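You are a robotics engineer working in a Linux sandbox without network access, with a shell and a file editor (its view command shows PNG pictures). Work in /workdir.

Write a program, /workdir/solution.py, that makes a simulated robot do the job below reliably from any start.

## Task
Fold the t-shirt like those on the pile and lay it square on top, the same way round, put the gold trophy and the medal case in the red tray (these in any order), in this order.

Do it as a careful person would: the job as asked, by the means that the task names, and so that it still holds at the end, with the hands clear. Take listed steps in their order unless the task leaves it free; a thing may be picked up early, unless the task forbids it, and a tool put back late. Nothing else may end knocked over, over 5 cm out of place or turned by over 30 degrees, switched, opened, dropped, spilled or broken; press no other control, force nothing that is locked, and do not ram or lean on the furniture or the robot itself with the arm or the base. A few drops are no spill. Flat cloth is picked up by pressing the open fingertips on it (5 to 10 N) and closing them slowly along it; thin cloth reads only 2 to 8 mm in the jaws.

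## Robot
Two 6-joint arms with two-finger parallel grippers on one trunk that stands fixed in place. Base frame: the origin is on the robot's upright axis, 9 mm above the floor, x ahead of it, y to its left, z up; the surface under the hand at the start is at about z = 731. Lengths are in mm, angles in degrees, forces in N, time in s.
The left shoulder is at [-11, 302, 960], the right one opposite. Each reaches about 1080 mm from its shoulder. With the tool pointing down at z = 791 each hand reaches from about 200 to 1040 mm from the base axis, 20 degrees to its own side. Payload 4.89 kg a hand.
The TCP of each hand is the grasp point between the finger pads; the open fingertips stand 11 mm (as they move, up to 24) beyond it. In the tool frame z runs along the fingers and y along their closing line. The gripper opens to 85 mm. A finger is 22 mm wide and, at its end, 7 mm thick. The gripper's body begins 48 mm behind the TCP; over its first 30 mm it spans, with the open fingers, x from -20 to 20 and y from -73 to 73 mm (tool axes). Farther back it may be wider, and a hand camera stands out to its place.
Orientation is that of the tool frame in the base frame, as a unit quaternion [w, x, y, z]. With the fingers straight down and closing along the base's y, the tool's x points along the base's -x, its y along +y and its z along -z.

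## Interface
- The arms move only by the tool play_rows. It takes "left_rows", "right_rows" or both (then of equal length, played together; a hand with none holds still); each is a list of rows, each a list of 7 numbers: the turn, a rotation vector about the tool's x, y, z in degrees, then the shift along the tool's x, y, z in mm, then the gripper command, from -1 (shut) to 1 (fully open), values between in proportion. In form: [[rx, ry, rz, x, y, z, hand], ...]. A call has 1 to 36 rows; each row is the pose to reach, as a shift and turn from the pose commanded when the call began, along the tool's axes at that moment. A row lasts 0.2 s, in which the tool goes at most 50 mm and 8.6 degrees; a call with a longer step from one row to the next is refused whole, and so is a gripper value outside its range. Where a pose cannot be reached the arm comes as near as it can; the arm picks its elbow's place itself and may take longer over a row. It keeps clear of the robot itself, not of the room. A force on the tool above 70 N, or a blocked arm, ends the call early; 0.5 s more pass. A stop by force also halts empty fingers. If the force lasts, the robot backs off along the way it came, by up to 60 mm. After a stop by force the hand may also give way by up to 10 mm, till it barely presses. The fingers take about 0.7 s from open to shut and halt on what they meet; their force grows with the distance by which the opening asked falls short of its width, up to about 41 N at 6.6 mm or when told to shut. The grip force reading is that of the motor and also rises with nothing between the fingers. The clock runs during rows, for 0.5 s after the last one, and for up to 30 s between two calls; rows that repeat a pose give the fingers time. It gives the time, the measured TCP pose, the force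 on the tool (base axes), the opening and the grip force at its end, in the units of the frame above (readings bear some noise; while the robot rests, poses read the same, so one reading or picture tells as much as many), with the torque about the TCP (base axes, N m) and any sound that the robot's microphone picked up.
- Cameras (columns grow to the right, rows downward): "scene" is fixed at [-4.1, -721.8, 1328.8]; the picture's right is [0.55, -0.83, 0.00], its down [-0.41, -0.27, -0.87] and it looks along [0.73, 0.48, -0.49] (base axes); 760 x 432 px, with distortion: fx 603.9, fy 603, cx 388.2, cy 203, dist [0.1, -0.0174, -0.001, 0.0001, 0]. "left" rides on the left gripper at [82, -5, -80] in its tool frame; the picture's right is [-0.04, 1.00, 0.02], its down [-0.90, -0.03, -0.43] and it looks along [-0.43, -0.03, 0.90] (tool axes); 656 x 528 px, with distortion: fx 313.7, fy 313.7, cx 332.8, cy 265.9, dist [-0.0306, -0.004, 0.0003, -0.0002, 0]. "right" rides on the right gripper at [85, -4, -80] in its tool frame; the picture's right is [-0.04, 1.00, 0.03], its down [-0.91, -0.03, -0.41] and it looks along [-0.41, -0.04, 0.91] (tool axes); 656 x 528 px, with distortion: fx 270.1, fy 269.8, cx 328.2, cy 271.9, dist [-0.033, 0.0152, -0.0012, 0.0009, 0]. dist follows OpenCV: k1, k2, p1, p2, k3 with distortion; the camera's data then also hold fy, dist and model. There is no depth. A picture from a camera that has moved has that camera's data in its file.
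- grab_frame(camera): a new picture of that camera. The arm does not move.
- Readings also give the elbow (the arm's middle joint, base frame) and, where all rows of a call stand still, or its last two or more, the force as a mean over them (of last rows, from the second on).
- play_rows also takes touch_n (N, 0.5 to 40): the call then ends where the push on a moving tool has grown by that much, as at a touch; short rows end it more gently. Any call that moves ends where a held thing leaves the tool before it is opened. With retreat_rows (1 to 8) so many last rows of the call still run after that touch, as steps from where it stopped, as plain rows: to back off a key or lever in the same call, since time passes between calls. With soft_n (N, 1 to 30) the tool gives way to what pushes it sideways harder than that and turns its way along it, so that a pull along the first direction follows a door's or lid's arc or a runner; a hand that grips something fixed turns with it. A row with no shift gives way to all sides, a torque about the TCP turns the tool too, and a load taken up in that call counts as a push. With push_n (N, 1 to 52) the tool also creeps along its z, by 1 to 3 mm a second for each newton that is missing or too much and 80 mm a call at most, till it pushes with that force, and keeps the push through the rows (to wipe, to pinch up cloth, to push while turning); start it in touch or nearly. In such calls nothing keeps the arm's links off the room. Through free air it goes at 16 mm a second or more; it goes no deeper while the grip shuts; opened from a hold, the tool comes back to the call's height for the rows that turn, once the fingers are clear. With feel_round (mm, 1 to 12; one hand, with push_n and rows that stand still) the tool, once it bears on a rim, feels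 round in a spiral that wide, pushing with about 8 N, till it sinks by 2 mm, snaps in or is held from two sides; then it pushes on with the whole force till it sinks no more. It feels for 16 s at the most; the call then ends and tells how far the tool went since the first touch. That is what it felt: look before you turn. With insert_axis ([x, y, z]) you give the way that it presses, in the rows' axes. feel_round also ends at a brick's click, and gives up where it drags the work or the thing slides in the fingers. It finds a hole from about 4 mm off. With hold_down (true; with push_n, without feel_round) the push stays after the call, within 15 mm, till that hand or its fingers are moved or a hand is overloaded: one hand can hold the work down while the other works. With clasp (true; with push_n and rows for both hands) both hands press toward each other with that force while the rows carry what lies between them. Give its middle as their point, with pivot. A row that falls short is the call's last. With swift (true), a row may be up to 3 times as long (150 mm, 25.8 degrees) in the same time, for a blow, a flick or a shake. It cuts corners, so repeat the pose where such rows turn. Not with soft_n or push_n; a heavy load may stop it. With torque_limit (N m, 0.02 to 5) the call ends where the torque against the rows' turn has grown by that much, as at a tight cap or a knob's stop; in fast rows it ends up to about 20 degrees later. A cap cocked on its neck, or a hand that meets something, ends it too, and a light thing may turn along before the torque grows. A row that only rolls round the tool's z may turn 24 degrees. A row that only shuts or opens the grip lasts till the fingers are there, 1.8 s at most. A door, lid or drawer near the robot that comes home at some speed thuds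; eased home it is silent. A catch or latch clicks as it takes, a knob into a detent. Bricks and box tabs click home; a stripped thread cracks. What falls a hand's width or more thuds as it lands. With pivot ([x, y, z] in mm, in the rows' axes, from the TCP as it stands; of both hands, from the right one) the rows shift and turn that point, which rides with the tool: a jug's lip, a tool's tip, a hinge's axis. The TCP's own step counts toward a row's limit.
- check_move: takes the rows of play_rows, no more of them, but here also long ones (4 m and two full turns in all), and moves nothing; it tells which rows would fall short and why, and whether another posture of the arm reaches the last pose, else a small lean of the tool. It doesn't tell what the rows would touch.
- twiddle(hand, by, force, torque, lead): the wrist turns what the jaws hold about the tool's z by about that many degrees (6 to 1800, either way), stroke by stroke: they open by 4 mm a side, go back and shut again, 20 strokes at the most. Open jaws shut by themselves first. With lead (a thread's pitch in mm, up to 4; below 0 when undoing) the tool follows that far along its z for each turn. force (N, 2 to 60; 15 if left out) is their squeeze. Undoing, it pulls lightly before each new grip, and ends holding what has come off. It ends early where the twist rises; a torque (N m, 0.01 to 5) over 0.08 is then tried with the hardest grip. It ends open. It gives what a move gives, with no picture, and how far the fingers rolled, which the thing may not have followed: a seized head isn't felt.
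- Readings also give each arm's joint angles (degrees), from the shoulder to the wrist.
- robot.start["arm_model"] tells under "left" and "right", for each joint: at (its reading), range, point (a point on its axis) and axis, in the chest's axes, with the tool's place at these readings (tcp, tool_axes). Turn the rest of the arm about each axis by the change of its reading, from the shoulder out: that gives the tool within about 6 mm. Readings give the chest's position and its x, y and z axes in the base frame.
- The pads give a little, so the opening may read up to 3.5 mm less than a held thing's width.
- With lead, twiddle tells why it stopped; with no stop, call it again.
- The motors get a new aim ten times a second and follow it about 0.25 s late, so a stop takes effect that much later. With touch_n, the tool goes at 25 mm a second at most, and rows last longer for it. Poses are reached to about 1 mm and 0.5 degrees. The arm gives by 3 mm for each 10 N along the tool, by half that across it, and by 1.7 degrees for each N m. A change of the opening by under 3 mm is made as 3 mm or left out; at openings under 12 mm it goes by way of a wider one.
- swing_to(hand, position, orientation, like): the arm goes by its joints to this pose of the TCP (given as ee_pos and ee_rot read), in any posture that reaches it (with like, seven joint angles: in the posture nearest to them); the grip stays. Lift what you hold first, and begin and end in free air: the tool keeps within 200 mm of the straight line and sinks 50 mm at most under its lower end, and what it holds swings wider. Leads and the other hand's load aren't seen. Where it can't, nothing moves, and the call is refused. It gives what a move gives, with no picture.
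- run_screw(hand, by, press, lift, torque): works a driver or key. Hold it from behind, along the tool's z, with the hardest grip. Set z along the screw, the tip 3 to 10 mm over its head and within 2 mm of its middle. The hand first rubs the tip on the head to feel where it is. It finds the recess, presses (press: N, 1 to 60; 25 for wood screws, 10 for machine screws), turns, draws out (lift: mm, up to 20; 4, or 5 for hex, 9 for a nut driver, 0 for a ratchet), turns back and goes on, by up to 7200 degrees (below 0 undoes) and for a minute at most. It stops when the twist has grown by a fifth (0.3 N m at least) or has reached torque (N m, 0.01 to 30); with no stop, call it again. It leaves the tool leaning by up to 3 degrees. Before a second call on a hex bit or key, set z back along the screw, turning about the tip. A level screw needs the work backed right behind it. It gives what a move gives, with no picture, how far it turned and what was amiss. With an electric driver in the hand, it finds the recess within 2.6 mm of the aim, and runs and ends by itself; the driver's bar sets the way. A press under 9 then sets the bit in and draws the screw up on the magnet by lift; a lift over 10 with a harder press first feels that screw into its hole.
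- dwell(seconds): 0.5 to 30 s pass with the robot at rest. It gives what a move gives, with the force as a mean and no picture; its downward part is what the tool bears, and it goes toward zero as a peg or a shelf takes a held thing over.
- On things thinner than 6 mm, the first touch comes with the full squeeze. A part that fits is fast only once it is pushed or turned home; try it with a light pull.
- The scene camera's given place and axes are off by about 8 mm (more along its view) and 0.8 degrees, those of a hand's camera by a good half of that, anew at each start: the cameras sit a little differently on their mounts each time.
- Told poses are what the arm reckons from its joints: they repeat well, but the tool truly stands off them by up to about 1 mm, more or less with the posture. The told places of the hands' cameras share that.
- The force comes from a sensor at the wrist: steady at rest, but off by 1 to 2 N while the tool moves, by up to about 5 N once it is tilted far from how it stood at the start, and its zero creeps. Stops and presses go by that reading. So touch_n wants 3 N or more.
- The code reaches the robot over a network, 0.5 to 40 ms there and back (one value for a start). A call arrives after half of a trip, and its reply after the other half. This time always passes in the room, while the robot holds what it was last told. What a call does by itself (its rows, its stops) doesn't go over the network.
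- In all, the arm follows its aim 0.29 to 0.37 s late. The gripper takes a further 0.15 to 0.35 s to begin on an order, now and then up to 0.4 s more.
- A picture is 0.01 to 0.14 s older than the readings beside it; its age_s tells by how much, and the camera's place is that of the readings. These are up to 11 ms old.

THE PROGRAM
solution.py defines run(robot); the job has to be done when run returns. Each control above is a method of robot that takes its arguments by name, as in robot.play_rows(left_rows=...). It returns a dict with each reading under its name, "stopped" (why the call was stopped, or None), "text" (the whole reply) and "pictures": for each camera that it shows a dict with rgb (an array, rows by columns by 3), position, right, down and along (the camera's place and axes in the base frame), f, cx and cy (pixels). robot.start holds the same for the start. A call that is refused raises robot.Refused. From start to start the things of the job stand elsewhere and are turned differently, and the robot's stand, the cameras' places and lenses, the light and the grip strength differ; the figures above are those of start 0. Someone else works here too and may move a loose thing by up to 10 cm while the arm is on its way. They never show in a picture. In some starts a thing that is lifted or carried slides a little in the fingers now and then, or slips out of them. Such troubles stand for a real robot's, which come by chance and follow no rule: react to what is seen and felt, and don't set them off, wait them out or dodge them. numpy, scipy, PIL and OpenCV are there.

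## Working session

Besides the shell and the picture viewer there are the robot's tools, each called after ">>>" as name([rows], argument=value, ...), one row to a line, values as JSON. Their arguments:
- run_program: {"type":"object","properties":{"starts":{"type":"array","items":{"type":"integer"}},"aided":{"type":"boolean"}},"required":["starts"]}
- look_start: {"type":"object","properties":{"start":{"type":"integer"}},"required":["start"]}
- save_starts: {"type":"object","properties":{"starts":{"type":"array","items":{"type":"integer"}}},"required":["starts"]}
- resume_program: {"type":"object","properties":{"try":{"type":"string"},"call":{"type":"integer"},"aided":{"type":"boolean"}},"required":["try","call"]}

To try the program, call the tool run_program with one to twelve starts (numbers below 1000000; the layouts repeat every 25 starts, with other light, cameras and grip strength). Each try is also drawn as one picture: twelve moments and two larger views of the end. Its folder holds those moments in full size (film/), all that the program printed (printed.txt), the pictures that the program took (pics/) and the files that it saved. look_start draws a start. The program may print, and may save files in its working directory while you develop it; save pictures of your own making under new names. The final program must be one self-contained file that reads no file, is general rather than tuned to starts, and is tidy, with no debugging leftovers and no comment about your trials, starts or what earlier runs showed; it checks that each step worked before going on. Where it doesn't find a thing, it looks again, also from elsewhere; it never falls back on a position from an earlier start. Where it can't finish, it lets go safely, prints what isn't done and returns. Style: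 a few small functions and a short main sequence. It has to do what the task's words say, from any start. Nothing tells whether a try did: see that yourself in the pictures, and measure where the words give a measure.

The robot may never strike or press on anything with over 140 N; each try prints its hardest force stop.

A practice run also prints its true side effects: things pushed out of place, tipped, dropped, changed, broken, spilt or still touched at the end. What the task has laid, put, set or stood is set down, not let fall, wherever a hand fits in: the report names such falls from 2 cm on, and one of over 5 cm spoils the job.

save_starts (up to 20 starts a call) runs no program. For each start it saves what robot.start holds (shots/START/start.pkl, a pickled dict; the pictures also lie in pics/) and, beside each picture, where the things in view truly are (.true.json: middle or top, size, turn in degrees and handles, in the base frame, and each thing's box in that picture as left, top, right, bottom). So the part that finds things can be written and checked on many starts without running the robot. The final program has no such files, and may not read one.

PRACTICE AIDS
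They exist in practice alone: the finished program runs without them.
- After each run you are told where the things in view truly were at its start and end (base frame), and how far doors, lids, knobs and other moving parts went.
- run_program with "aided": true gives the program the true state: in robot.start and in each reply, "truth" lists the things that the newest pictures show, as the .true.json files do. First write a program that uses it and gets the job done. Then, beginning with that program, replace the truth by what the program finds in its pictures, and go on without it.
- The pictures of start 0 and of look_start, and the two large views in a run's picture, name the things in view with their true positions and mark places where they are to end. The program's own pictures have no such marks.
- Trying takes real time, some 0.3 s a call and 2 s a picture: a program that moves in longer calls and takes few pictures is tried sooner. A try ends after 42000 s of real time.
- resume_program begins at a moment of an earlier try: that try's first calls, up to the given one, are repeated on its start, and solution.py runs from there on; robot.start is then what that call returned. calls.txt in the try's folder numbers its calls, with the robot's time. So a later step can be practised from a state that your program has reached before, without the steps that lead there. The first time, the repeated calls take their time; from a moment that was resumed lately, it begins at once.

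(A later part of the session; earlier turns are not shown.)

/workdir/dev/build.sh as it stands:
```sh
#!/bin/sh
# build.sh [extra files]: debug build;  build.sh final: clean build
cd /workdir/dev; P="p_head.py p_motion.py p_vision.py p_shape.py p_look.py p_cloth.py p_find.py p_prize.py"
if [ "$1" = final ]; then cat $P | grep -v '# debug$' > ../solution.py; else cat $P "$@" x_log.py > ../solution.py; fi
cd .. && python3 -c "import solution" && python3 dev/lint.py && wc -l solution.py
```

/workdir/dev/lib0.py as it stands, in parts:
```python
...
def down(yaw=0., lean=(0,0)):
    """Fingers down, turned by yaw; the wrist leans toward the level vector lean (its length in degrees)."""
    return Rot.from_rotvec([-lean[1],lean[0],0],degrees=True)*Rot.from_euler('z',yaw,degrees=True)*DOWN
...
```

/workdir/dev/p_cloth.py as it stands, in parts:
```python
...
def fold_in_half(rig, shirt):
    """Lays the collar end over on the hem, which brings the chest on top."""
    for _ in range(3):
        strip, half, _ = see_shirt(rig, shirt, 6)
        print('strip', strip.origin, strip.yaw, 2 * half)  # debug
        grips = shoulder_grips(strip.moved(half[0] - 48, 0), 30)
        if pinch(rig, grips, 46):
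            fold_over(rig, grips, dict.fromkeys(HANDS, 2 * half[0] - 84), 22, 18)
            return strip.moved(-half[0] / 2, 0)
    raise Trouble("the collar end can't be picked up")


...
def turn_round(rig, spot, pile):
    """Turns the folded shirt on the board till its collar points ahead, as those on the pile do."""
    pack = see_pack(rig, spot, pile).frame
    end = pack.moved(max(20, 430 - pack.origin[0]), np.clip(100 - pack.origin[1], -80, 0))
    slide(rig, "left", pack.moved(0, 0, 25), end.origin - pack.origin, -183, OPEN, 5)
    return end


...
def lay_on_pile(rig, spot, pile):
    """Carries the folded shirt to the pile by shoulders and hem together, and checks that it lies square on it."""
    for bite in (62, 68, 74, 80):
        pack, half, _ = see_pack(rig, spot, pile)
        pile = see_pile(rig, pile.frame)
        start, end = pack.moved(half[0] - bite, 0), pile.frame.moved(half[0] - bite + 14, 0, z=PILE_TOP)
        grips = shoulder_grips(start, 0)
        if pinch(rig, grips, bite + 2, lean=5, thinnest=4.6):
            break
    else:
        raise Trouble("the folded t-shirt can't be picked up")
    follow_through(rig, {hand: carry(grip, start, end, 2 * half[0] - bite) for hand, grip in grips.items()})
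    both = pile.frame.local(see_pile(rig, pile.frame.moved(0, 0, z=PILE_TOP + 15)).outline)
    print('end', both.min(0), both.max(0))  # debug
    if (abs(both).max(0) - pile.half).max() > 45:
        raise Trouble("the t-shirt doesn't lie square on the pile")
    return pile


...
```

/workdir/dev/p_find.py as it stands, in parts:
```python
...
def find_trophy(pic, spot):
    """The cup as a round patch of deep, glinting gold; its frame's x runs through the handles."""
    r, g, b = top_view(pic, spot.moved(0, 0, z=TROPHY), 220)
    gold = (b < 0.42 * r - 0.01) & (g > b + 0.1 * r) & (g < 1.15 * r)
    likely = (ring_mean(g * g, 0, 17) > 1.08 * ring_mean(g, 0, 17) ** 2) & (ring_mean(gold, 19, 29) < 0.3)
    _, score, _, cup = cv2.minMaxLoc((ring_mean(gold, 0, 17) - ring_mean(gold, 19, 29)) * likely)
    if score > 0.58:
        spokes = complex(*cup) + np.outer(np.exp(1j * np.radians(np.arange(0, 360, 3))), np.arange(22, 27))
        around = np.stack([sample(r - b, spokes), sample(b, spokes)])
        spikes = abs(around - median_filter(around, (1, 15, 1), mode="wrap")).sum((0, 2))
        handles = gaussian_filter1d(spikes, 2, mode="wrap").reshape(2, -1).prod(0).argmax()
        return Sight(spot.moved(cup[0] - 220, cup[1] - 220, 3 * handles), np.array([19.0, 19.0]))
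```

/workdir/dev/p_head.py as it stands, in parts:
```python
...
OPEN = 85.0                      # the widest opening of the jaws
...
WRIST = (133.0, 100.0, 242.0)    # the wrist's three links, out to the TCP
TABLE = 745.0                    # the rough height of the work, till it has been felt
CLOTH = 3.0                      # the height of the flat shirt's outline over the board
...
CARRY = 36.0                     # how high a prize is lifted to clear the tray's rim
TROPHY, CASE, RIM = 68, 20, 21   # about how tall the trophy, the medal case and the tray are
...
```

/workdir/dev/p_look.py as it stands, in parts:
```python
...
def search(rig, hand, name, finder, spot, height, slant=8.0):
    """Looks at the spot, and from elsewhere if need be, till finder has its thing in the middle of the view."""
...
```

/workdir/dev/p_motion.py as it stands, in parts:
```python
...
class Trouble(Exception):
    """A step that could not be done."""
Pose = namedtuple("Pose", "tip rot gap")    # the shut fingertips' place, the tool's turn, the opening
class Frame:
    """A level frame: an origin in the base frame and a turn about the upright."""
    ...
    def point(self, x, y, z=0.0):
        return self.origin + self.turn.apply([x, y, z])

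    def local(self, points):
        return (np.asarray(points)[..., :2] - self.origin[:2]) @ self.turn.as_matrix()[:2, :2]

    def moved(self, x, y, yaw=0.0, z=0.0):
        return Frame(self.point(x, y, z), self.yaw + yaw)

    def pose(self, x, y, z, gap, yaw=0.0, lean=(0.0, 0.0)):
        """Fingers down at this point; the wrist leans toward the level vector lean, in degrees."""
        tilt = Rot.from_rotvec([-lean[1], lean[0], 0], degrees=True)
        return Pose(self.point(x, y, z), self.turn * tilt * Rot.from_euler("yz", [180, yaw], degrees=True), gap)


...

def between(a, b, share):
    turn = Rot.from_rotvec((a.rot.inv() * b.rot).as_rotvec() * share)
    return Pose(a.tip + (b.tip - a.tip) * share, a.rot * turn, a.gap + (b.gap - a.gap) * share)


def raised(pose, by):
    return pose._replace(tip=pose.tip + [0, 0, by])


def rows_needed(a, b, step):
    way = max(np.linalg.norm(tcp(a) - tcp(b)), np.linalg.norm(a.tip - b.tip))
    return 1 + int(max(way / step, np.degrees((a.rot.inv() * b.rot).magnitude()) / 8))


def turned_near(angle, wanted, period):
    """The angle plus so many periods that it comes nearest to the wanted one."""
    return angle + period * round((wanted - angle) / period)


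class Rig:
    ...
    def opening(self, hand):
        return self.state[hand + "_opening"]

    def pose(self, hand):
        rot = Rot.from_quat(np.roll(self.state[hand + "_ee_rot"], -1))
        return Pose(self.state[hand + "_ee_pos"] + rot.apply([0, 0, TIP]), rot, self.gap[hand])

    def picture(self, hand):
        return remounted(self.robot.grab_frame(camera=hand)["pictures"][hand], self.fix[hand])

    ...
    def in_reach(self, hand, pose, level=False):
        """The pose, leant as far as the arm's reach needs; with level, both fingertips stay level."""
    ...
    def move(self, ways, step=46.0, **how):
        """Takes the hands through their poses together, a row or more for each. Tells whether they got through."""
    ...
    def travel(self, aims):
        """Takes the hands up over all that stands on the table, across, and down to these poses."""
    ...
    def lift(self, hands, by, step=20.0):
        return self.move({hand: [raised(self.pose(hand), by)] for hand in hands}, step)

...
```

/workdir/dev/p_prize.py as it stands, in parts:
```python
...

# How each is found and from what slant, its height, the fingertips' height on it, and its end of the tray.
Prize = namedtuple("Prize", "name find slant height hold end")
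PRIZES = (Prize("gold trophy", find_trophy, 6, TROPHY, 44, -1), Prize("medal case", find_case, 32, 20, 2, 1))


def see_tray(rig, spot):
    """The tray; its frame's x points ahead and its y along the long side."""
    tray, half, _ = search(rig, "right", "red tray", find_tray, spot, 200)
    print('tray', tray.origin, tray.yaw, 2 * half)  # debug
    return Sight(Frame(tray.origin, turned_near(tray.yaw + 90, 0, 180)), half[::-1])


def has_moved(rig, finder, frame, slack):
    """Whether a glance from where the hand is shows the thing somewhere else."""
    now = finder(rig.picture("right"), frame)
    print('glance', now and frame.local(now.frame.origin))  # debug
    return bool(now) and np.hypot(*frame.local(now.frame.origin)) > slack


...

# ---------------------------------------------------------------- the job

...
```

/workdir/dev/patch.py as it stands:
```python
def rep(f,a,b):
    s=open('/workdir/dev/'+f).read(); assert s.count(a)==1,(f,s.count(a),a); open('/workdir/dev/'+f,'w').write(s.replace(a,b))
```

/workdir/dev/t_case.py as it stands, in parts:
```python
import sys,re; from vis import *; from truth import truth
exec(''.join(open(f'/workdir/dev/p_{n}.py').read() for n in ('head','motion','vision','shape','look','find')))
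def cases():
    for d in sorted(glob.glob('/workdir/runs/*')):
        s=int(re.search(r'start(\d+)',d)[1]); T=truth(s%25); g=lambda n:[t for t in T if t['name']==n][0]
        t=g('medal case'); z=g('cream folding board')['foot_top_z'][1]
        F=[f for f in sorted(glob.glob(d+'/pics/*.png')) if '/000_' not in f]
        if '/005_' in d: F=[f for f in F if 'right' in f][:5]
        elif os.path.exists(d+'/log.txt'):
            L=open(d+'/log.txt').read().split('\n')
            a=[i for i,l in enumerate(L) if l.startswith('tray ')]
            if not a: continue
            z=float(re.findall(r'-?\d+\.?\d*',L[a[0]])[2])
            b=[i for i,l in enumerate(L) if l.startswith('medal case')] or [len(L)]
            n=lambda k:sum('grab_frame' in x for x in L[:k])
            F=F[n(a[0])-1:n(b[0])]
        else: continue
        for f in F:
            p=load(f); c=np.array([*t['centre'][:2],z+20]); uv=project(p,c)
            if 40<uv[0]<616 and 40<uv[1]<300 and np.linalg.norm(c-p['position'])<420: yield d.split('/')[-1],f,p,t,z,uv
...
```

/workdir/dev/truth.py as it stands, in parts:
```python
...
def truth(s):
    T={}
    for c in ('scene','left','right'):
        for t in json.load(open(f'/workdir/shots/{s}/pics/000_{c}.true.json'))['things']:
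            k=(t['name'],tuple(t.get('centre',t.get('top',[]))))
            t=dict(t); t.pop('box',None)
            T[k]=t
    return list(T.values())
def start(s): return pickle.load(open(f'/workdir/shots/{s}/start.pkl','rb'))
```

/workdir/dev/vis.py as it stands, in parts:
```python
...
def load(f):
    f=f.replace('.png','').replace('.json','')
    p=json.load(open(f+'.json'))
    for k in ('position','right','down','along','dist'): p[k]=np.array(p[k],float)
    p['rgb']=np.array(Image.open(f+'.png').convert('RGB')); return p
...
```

```bash
cd /workdir/dev && python3 - <<'E'
from patch import rep
s=open('p_prize.py').read()
a=s.index('def see_tray'); b=s.index('# ---------------------------------------------------------------- the job')
s=s[:a]+'''def has_moved(rig, prize, frame):
    """Whether a glance from where the hand is shows the prize somewhere else."""
    now = prize.find(rig.picture("right"), frame)
    print('glance', now and frame.local(now.frame.origin))  # debug
    return bool(now) and np.hypot(*frame.local(now.frame.origin)) > 11


def pick_up(rig, prize, sight, heading):
    """Grips the prize across its width, or its length if that way is blocked. Gives the hand's turn, if it holds."""
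    for turn, width in ((0, 2 * sight.half[1]), (90, 2 * sight.half[0])):
        frame = Frame(sight.frame.origin, turned_near(sight.frame.yaw + turn, heading, 180))
        grip = raised(rig.in_reach("right", frame.pose(0, 0, prize.hold + CARRY, min(width + 25, OPEN))), -CARRY)
        above = raised(grip, prize.height - prize.hold + 30)
        if not rig.travel({"right": above}):
            continue
        if has_moved(rig, prize, frame):
            break
        if lower(rig, grip, step=5, slack=8):
            rig.move({"right": [rig.pose("right")._replace(gap=gap) for gap in (width + 16, width + 8, 0, 0, 0)]})
            if 0.6 * width < rig.opening("right") < width + 22:
                return frame.yaw
        rig.move({"right": [rig.pose("right")._replace(gap=grip.gap)] * 3 + [above]}, step=20)
    return None


def lower(rig, pose, step=2.5, slack=15):
    """Lowers the right hand to the pose or till it touches. Tells whether it got about that far."""
    rig.move({"right": [pose]}, step, touch_n=4)
    return rig.pose("right").tip[2] < pose.tip[2] + slack


def carry_to_tray(rig, yaw, place, tray):
    """Carries the held prize just over the tray's rim and sets it down; if the way is blocked, it puts it back."""
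    grip = rig.pose("right")
    end = Pose(np.r_[place.origin[:2], grip.tip[2] + 1], Frame([0, 0, 0], place.yaw - yaw).turn * grip.rot, 0)
    entry = between(grip, end, 0.6)._replace(tip=np.r_[tray.point(0, tray.local(grip.tip)[1] / 2)[:2], end.tip[2]])
    way = [raised(pose, CARRY) for pose in (grip, entry, end)]
    if not (rig.move({"right": way}, step=20) and lower(rig, end)) and rig.opening("right") > 15:
        rig.move({"right": [rig.pose("right")._replace(tip=np.r_[rig.pose("right").tip[:2], way[0].tip[2]]), way[0]]}, 20)
        lower(rig, grip)
    rig.move({"right": [rig.pose("right")._replace(gap=rig.opening("right") + more) for more in (4, 9, 14, 14, 14)]})
    rig.lift(["right"], 80)


def put_in_tray(rig, prize, spot):
    """Puts the prize in its end of the tray, and tries again till it is seen there. Gives the tray's frame."""
    place = None
    for _ in range(6):
        spot, half, _ = search(rig, "right", "red tray", find_tray, spot, 200)
        print('tray', spot.origin, spot.yaw, 2 * half)  # debug
        sight = search(rig, "right", prize.name, prize.find, spot.moved(0, 20 if place else 140), 160, prize.slant)
        print(prize.name, sight.frame.origin, sight.frame.yaw, 2 * sight.half)  # debug
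        if all(abs(spot.local(sight.frame.origin)) < half - 18):
            return spot
        yaw = pick_up(rig, prize, sight, spot.yaw + prize.turn / 4)
        if yaw is not None:
            place = spot.moved(0, prize.end * (half[1] / 2 - 2), prize.turn)
            carry_to_tray(rig, yaw, place, spot)
    raise Trouble(f"the {prize.name} isn't seen in the tray")

'''+s[b:]
open('p_prize.py','w').write(s)
rep('p_prize.py','''# How each is found and from what slant, its height, the fingertips' height on it, and its end of the tray.
Prize = namedtuple("Prize", "name find slant height hold end")
PRIZES = (Prize("gold trophy", find_trophy, 6, TROPHY, 44, -1), Prize("medal case", find_case, 32, 20, 2, 1))''',
'''# How each is found and from what slant, its height, the fingertips' height on it, and its end and turn in the tray.
Prize = namedtuple("Prize", "name find slant height hold end turn")
PRIZES = (Prize("gold trophy", find_trophy, 6, TROPHY, 44, -1, 0), Prize("medal case", find_case, 32, CASE, 2, 1, -90))''')
rep('p_find.py','np.array([19.0, 19.0])','np.array([27, 20])')
rep('p_motion.py','''def between(a, b, share):
    turn = Rot.from_rotvec((a.rot.inv() * b.rot).as_rotvec() * share)
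    return Pose(a.tip + (b.tip - a.tip) * share, a.rot * turn, a.gap + (b.gap - a.gap) * share)
''','''def twist(pose):
    """The tool's turn from straight down. Going by it never winds the wrist up."""
    return (pose.rot * DOWN).as_rotvec(degrees=True)


def between(a, b, share):
    rot = Rot.from_rotvec(twist(a) + (twist(b) - twist(a)) * share, degrees=True) * DOWN
    return Pose(a.tip + (b.tip - a.tip) * share, rot, a.gap + (b.gap - a.gap) * share)
''')
rep('p_motion.py','np.degrees((a.rot.inv() * b.rot).magnitude()) / 8','np.linalg.norm(twist(a) - twist(b)) / 8')
rep('p_head.py','''TABLE = 745.0 ''','''DOWN = Rot.from_euler("y", 180, degrees=True)    # the tool's turn with the fingers straight down
TABLE = 745.0 ''')
rep('p_cloth.py','2 * half[0] - 84','2 * half[0] - 94')
rep('p_cloth.py','(62, 68, 74, 80)','(59, 66, 73, 80)')
rep('p_cloth.py','bite + 14, 0','bite + 17, 0')
rep('p_cloth.py','pack.moved(0, 0, 25)','pack.moved(0, 0, 35)')
rep('p_cloth.py','.max() > 45:','.max() > 25:')
E
grep -h '^pack\|^end\|^pile' ../runs/017*/log.txt | cut -c1-90; python3 - <<'E'
import sys; sys.path.insert(0,'/workdir/dev')
from truth import *
print([round([t for t in truth(s) if t['name']=='cream folding board'][0]['yaw']) for s in range(25)])
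print(start(0)['arm_model']['left']['range'],start(0)['arm_model']['right']['range'])
E
```

```text
pile [ 444.9 -381.8  777.2] -5.401201804574142 [221.7 180. ]
pack [541.1  42.  746.2] -13.788927618053147 [217.4 185.8]
pack [564.   34.6 746.2] -12.476972565399098 [217.1 187.4]
pile [ 444.5 -381.4  777.2] -5.468539296204195 [221.  179.9]
pile [ 448.6 -378.9  802.2] -5.993060122072663 [218.8 187.4]
end [-105.6  -97.6] [113.3  99.7]
pile [ 583.3 -217.4  776.4] 6.9491683238065045 [220.3 179.8]
pack [503.4 197.2 745.4] 10.841914631514019 [224.6 179.9]
pack [539.1 123.6 745.4] 14.673893213468808 [216.6 178.8]
pile [ 583.6 -217.3  776.4] 6.626764264410861 [220.2 180.1]
pile [ 582.7 -217.8  801.4] 6.715780138363271 [219.6 178. ]
end [-110.7  -90.9] [108.8  90.4]
pile [ 386.  -340.3  768.2] -6.700595639888374 [221.9 181. ]
pack [413.3  80.8 737.2] -4.780772678786092 [224.5 191.9]
pack [434.2  74.7 737.2] -2.3493060082047217 [226.8 193.7]
pile [ 386.  -340.8  768.2] -6.818211168158236 [222.  181.2]
pack [438.5  72.7 737.2] 0.5802819552820281 [226.5 193.8]
pile [ 386.  -341.1  768.2] -6.775475274572471 [221.5 181. ]
pile [ 392.5 -342.   793.2] -5.2686834678129895 [230.6 193.6]
end [-111.  -104.7] [120.5  98.8]
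pile [ 514.7 -212.5  772.8] 15.478163298325493 [220.3 180. ]
pack [448.6 228.9 741.8] 19.582242921155405 [217.8 181.9]
pack [495.3 160.5 741.8] 19.984904075320166 [218.1 182. ]
pile [ 514.9 -212.   772.8] 15.451013519098263 [220.7 179.9]
pile [ 515.1 -210.9  797.8] 14.685119372978786 [220.3 186.7]
end [-110.6  -95.7] [110.   95.3]
pile [ 505.4 -277.4  774.8] 7.978520907132863 [221.8 181.3]
pack [409.2 221.5 743.8] 7.036522724412882 [221.9 192.2]
pack [445.1 144.2 743.8] 8.787533611744442 [222.6 193. ]
pile [ 505.4 -277.6  774.8] 7.974412391744889 [221.7 180.9]
pile [ 506.5 -277.4  799.8] 7.272940563982965 [222.3 191.1]
end [-110.3  -99.8] [112.9 102.5]
pile [ 422.4 -368.6  776.4] -12.430739127669659 [219.  179.7]
pack [508.   76.1 745.4] -13.39981122596469 [219.4 181.4]
pack [529.   69.9 745.4] -13.142298230984196 [219.6 181.5]
pile [ 422.3 -368.8  776.4] -12.329604620690246 [218.9 179. ]
pile [ 424.6 -368.9  801.4] -10.278653214708111 [225.5 184. ]
end [-112.5  -95.7] [116.9  93.7]
pile [ 526.4 -247.5  778.6] 3.2523849623217904 [220.1 180.8]
pack [496.7 206.3 747.6] 0.9658255051948189 [218.6 181.2]
pack [520.6 128.9 747.6] 0.9217058977863911 [216.3 182.1]
pile [ 526.3 -247.3  778.6] 3.420551928003577 [220.7 180. ]
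pile [ 529.2 -247.5  803.6] 5.718200570317386 [218.8 181.7]
end [-109.5  -98.6] [114.7  91.8]
pile [ 522.9 -329.4  785.9] -0.007416643702492639 [220.3 180. ]
pack [518.8 126.5 754.9] 3.7343066272092313 [225.1 187.2]
pack [544.5 100.4 754.9] 10.140656121686629 [219.5 187.1]
pile [ 523.  -329.2  785.9] -0.12906536668669266 [220.3 179.9]
pile [ 525.2 -327.2  810.9] -0.30544571014189037 [219.8 185.2]
end [-107.8  -91.4] [112.4  96.1]
[-98, -88, -85, -93, -98, -71, -88, -99, -79, -90, -95, -72, -87, -96, -86, -88, -78, -98, -86, -102, -100, -97, -86, -83, -86]
[[-170.0, 170.0], [-95.0, 112.0], [0.0, 0.0], [2.0, 164.0], [-66.0, 273.0], [-170.0, 170.0], [-175.0, 175.0]] [[-170.0, 170.0], [-95.0, 112.0], [0.0, 0.0], [2.0, 164.0], [-66.0, 273.0], [-170.0, 170.0], [-175.0, 175.0]]
```

```bash
cd /workdir/dev && python3 stages.py 4 420 end 017
```

```text
8
```

View /workdir/v/m.jpg

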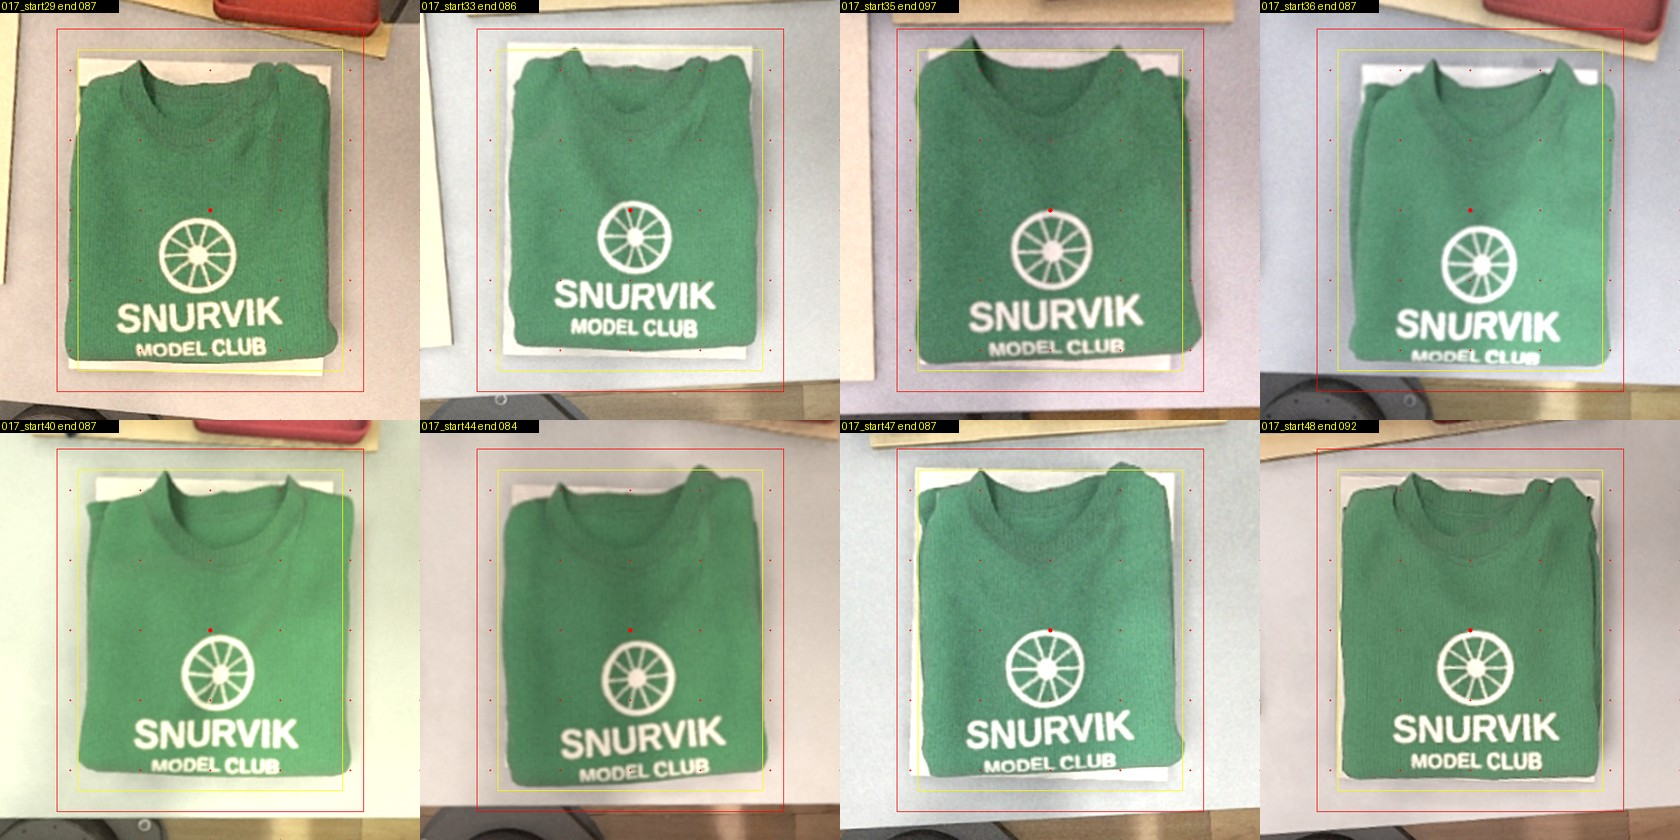

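```bash
cd /workdir/dev && ./build.sh && python3 - <<'E'
import sys,re; from vis import *; from truth import truth
exec(''.join(open(f'/workdir/dev/p_{n}.py').read() for n in ('head','motion','vision','shape','look','find')))
for d in sorted(glob.glob('/workdir/runs/017*')):
    L=open(d+'/log.txt').read().split('\n'); F=[f for f in sorted(glob.glob(d+'/pics/*.png')) if '/000_' not in f]
    for w,fn in (('tray',find_tray),('gold',find_trophy)):
        k=[i for i,l in enumerate(L) if l.startswith(w)][0]; l=L[k]; v=[float(x) for x in re.findall(r'-?\d+\.?\d*',l[l.index('['):])]
        o=fn(load(F[sum('grab_frame' in x for x in L[:k])-1]),Frame(v[:3],0))
        print(w,(o.frame.origin-v[:3]).round()[:2],round(o.frame.yaw-v[3]),(2*o.half).round(),end=' | ')
    print()
E
```

```text
unused set()
long lines [730, 789, 791, 792, 793]
797 solution.py
tray [-4.  5.] -90 [110. 134.] | gold [-3.  5.] -3 [54 40] | 
tray [ 7. -0.] -90 [ 98. 133.] | gold [ 7. -1.] 0 [54 40] | 
tray [ 1. -2.] -90 [117. 149.] | gold [ 1. -2.] -1 [54 40] | 
tray [ 0. -8.] -90 [112. 143.] | gold [-2. -7.] -1 [54 40] | 
tray [ 3. -5.] -90 [108. 140.] | gold [ 2. -4.] 0 [54 40] | 
tray [ 0. -3.] -90 [103. 143.] | gold [ 0. -4.] 0 [54 40] | 
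tray [4. 3.] -90 [101. 150.] | gold [4. 3.] -179 [54 40] | 
tray [-0. -3.] -90 [112. 146.] | gold [ 0. -2.] 2 [54 40] | 
```

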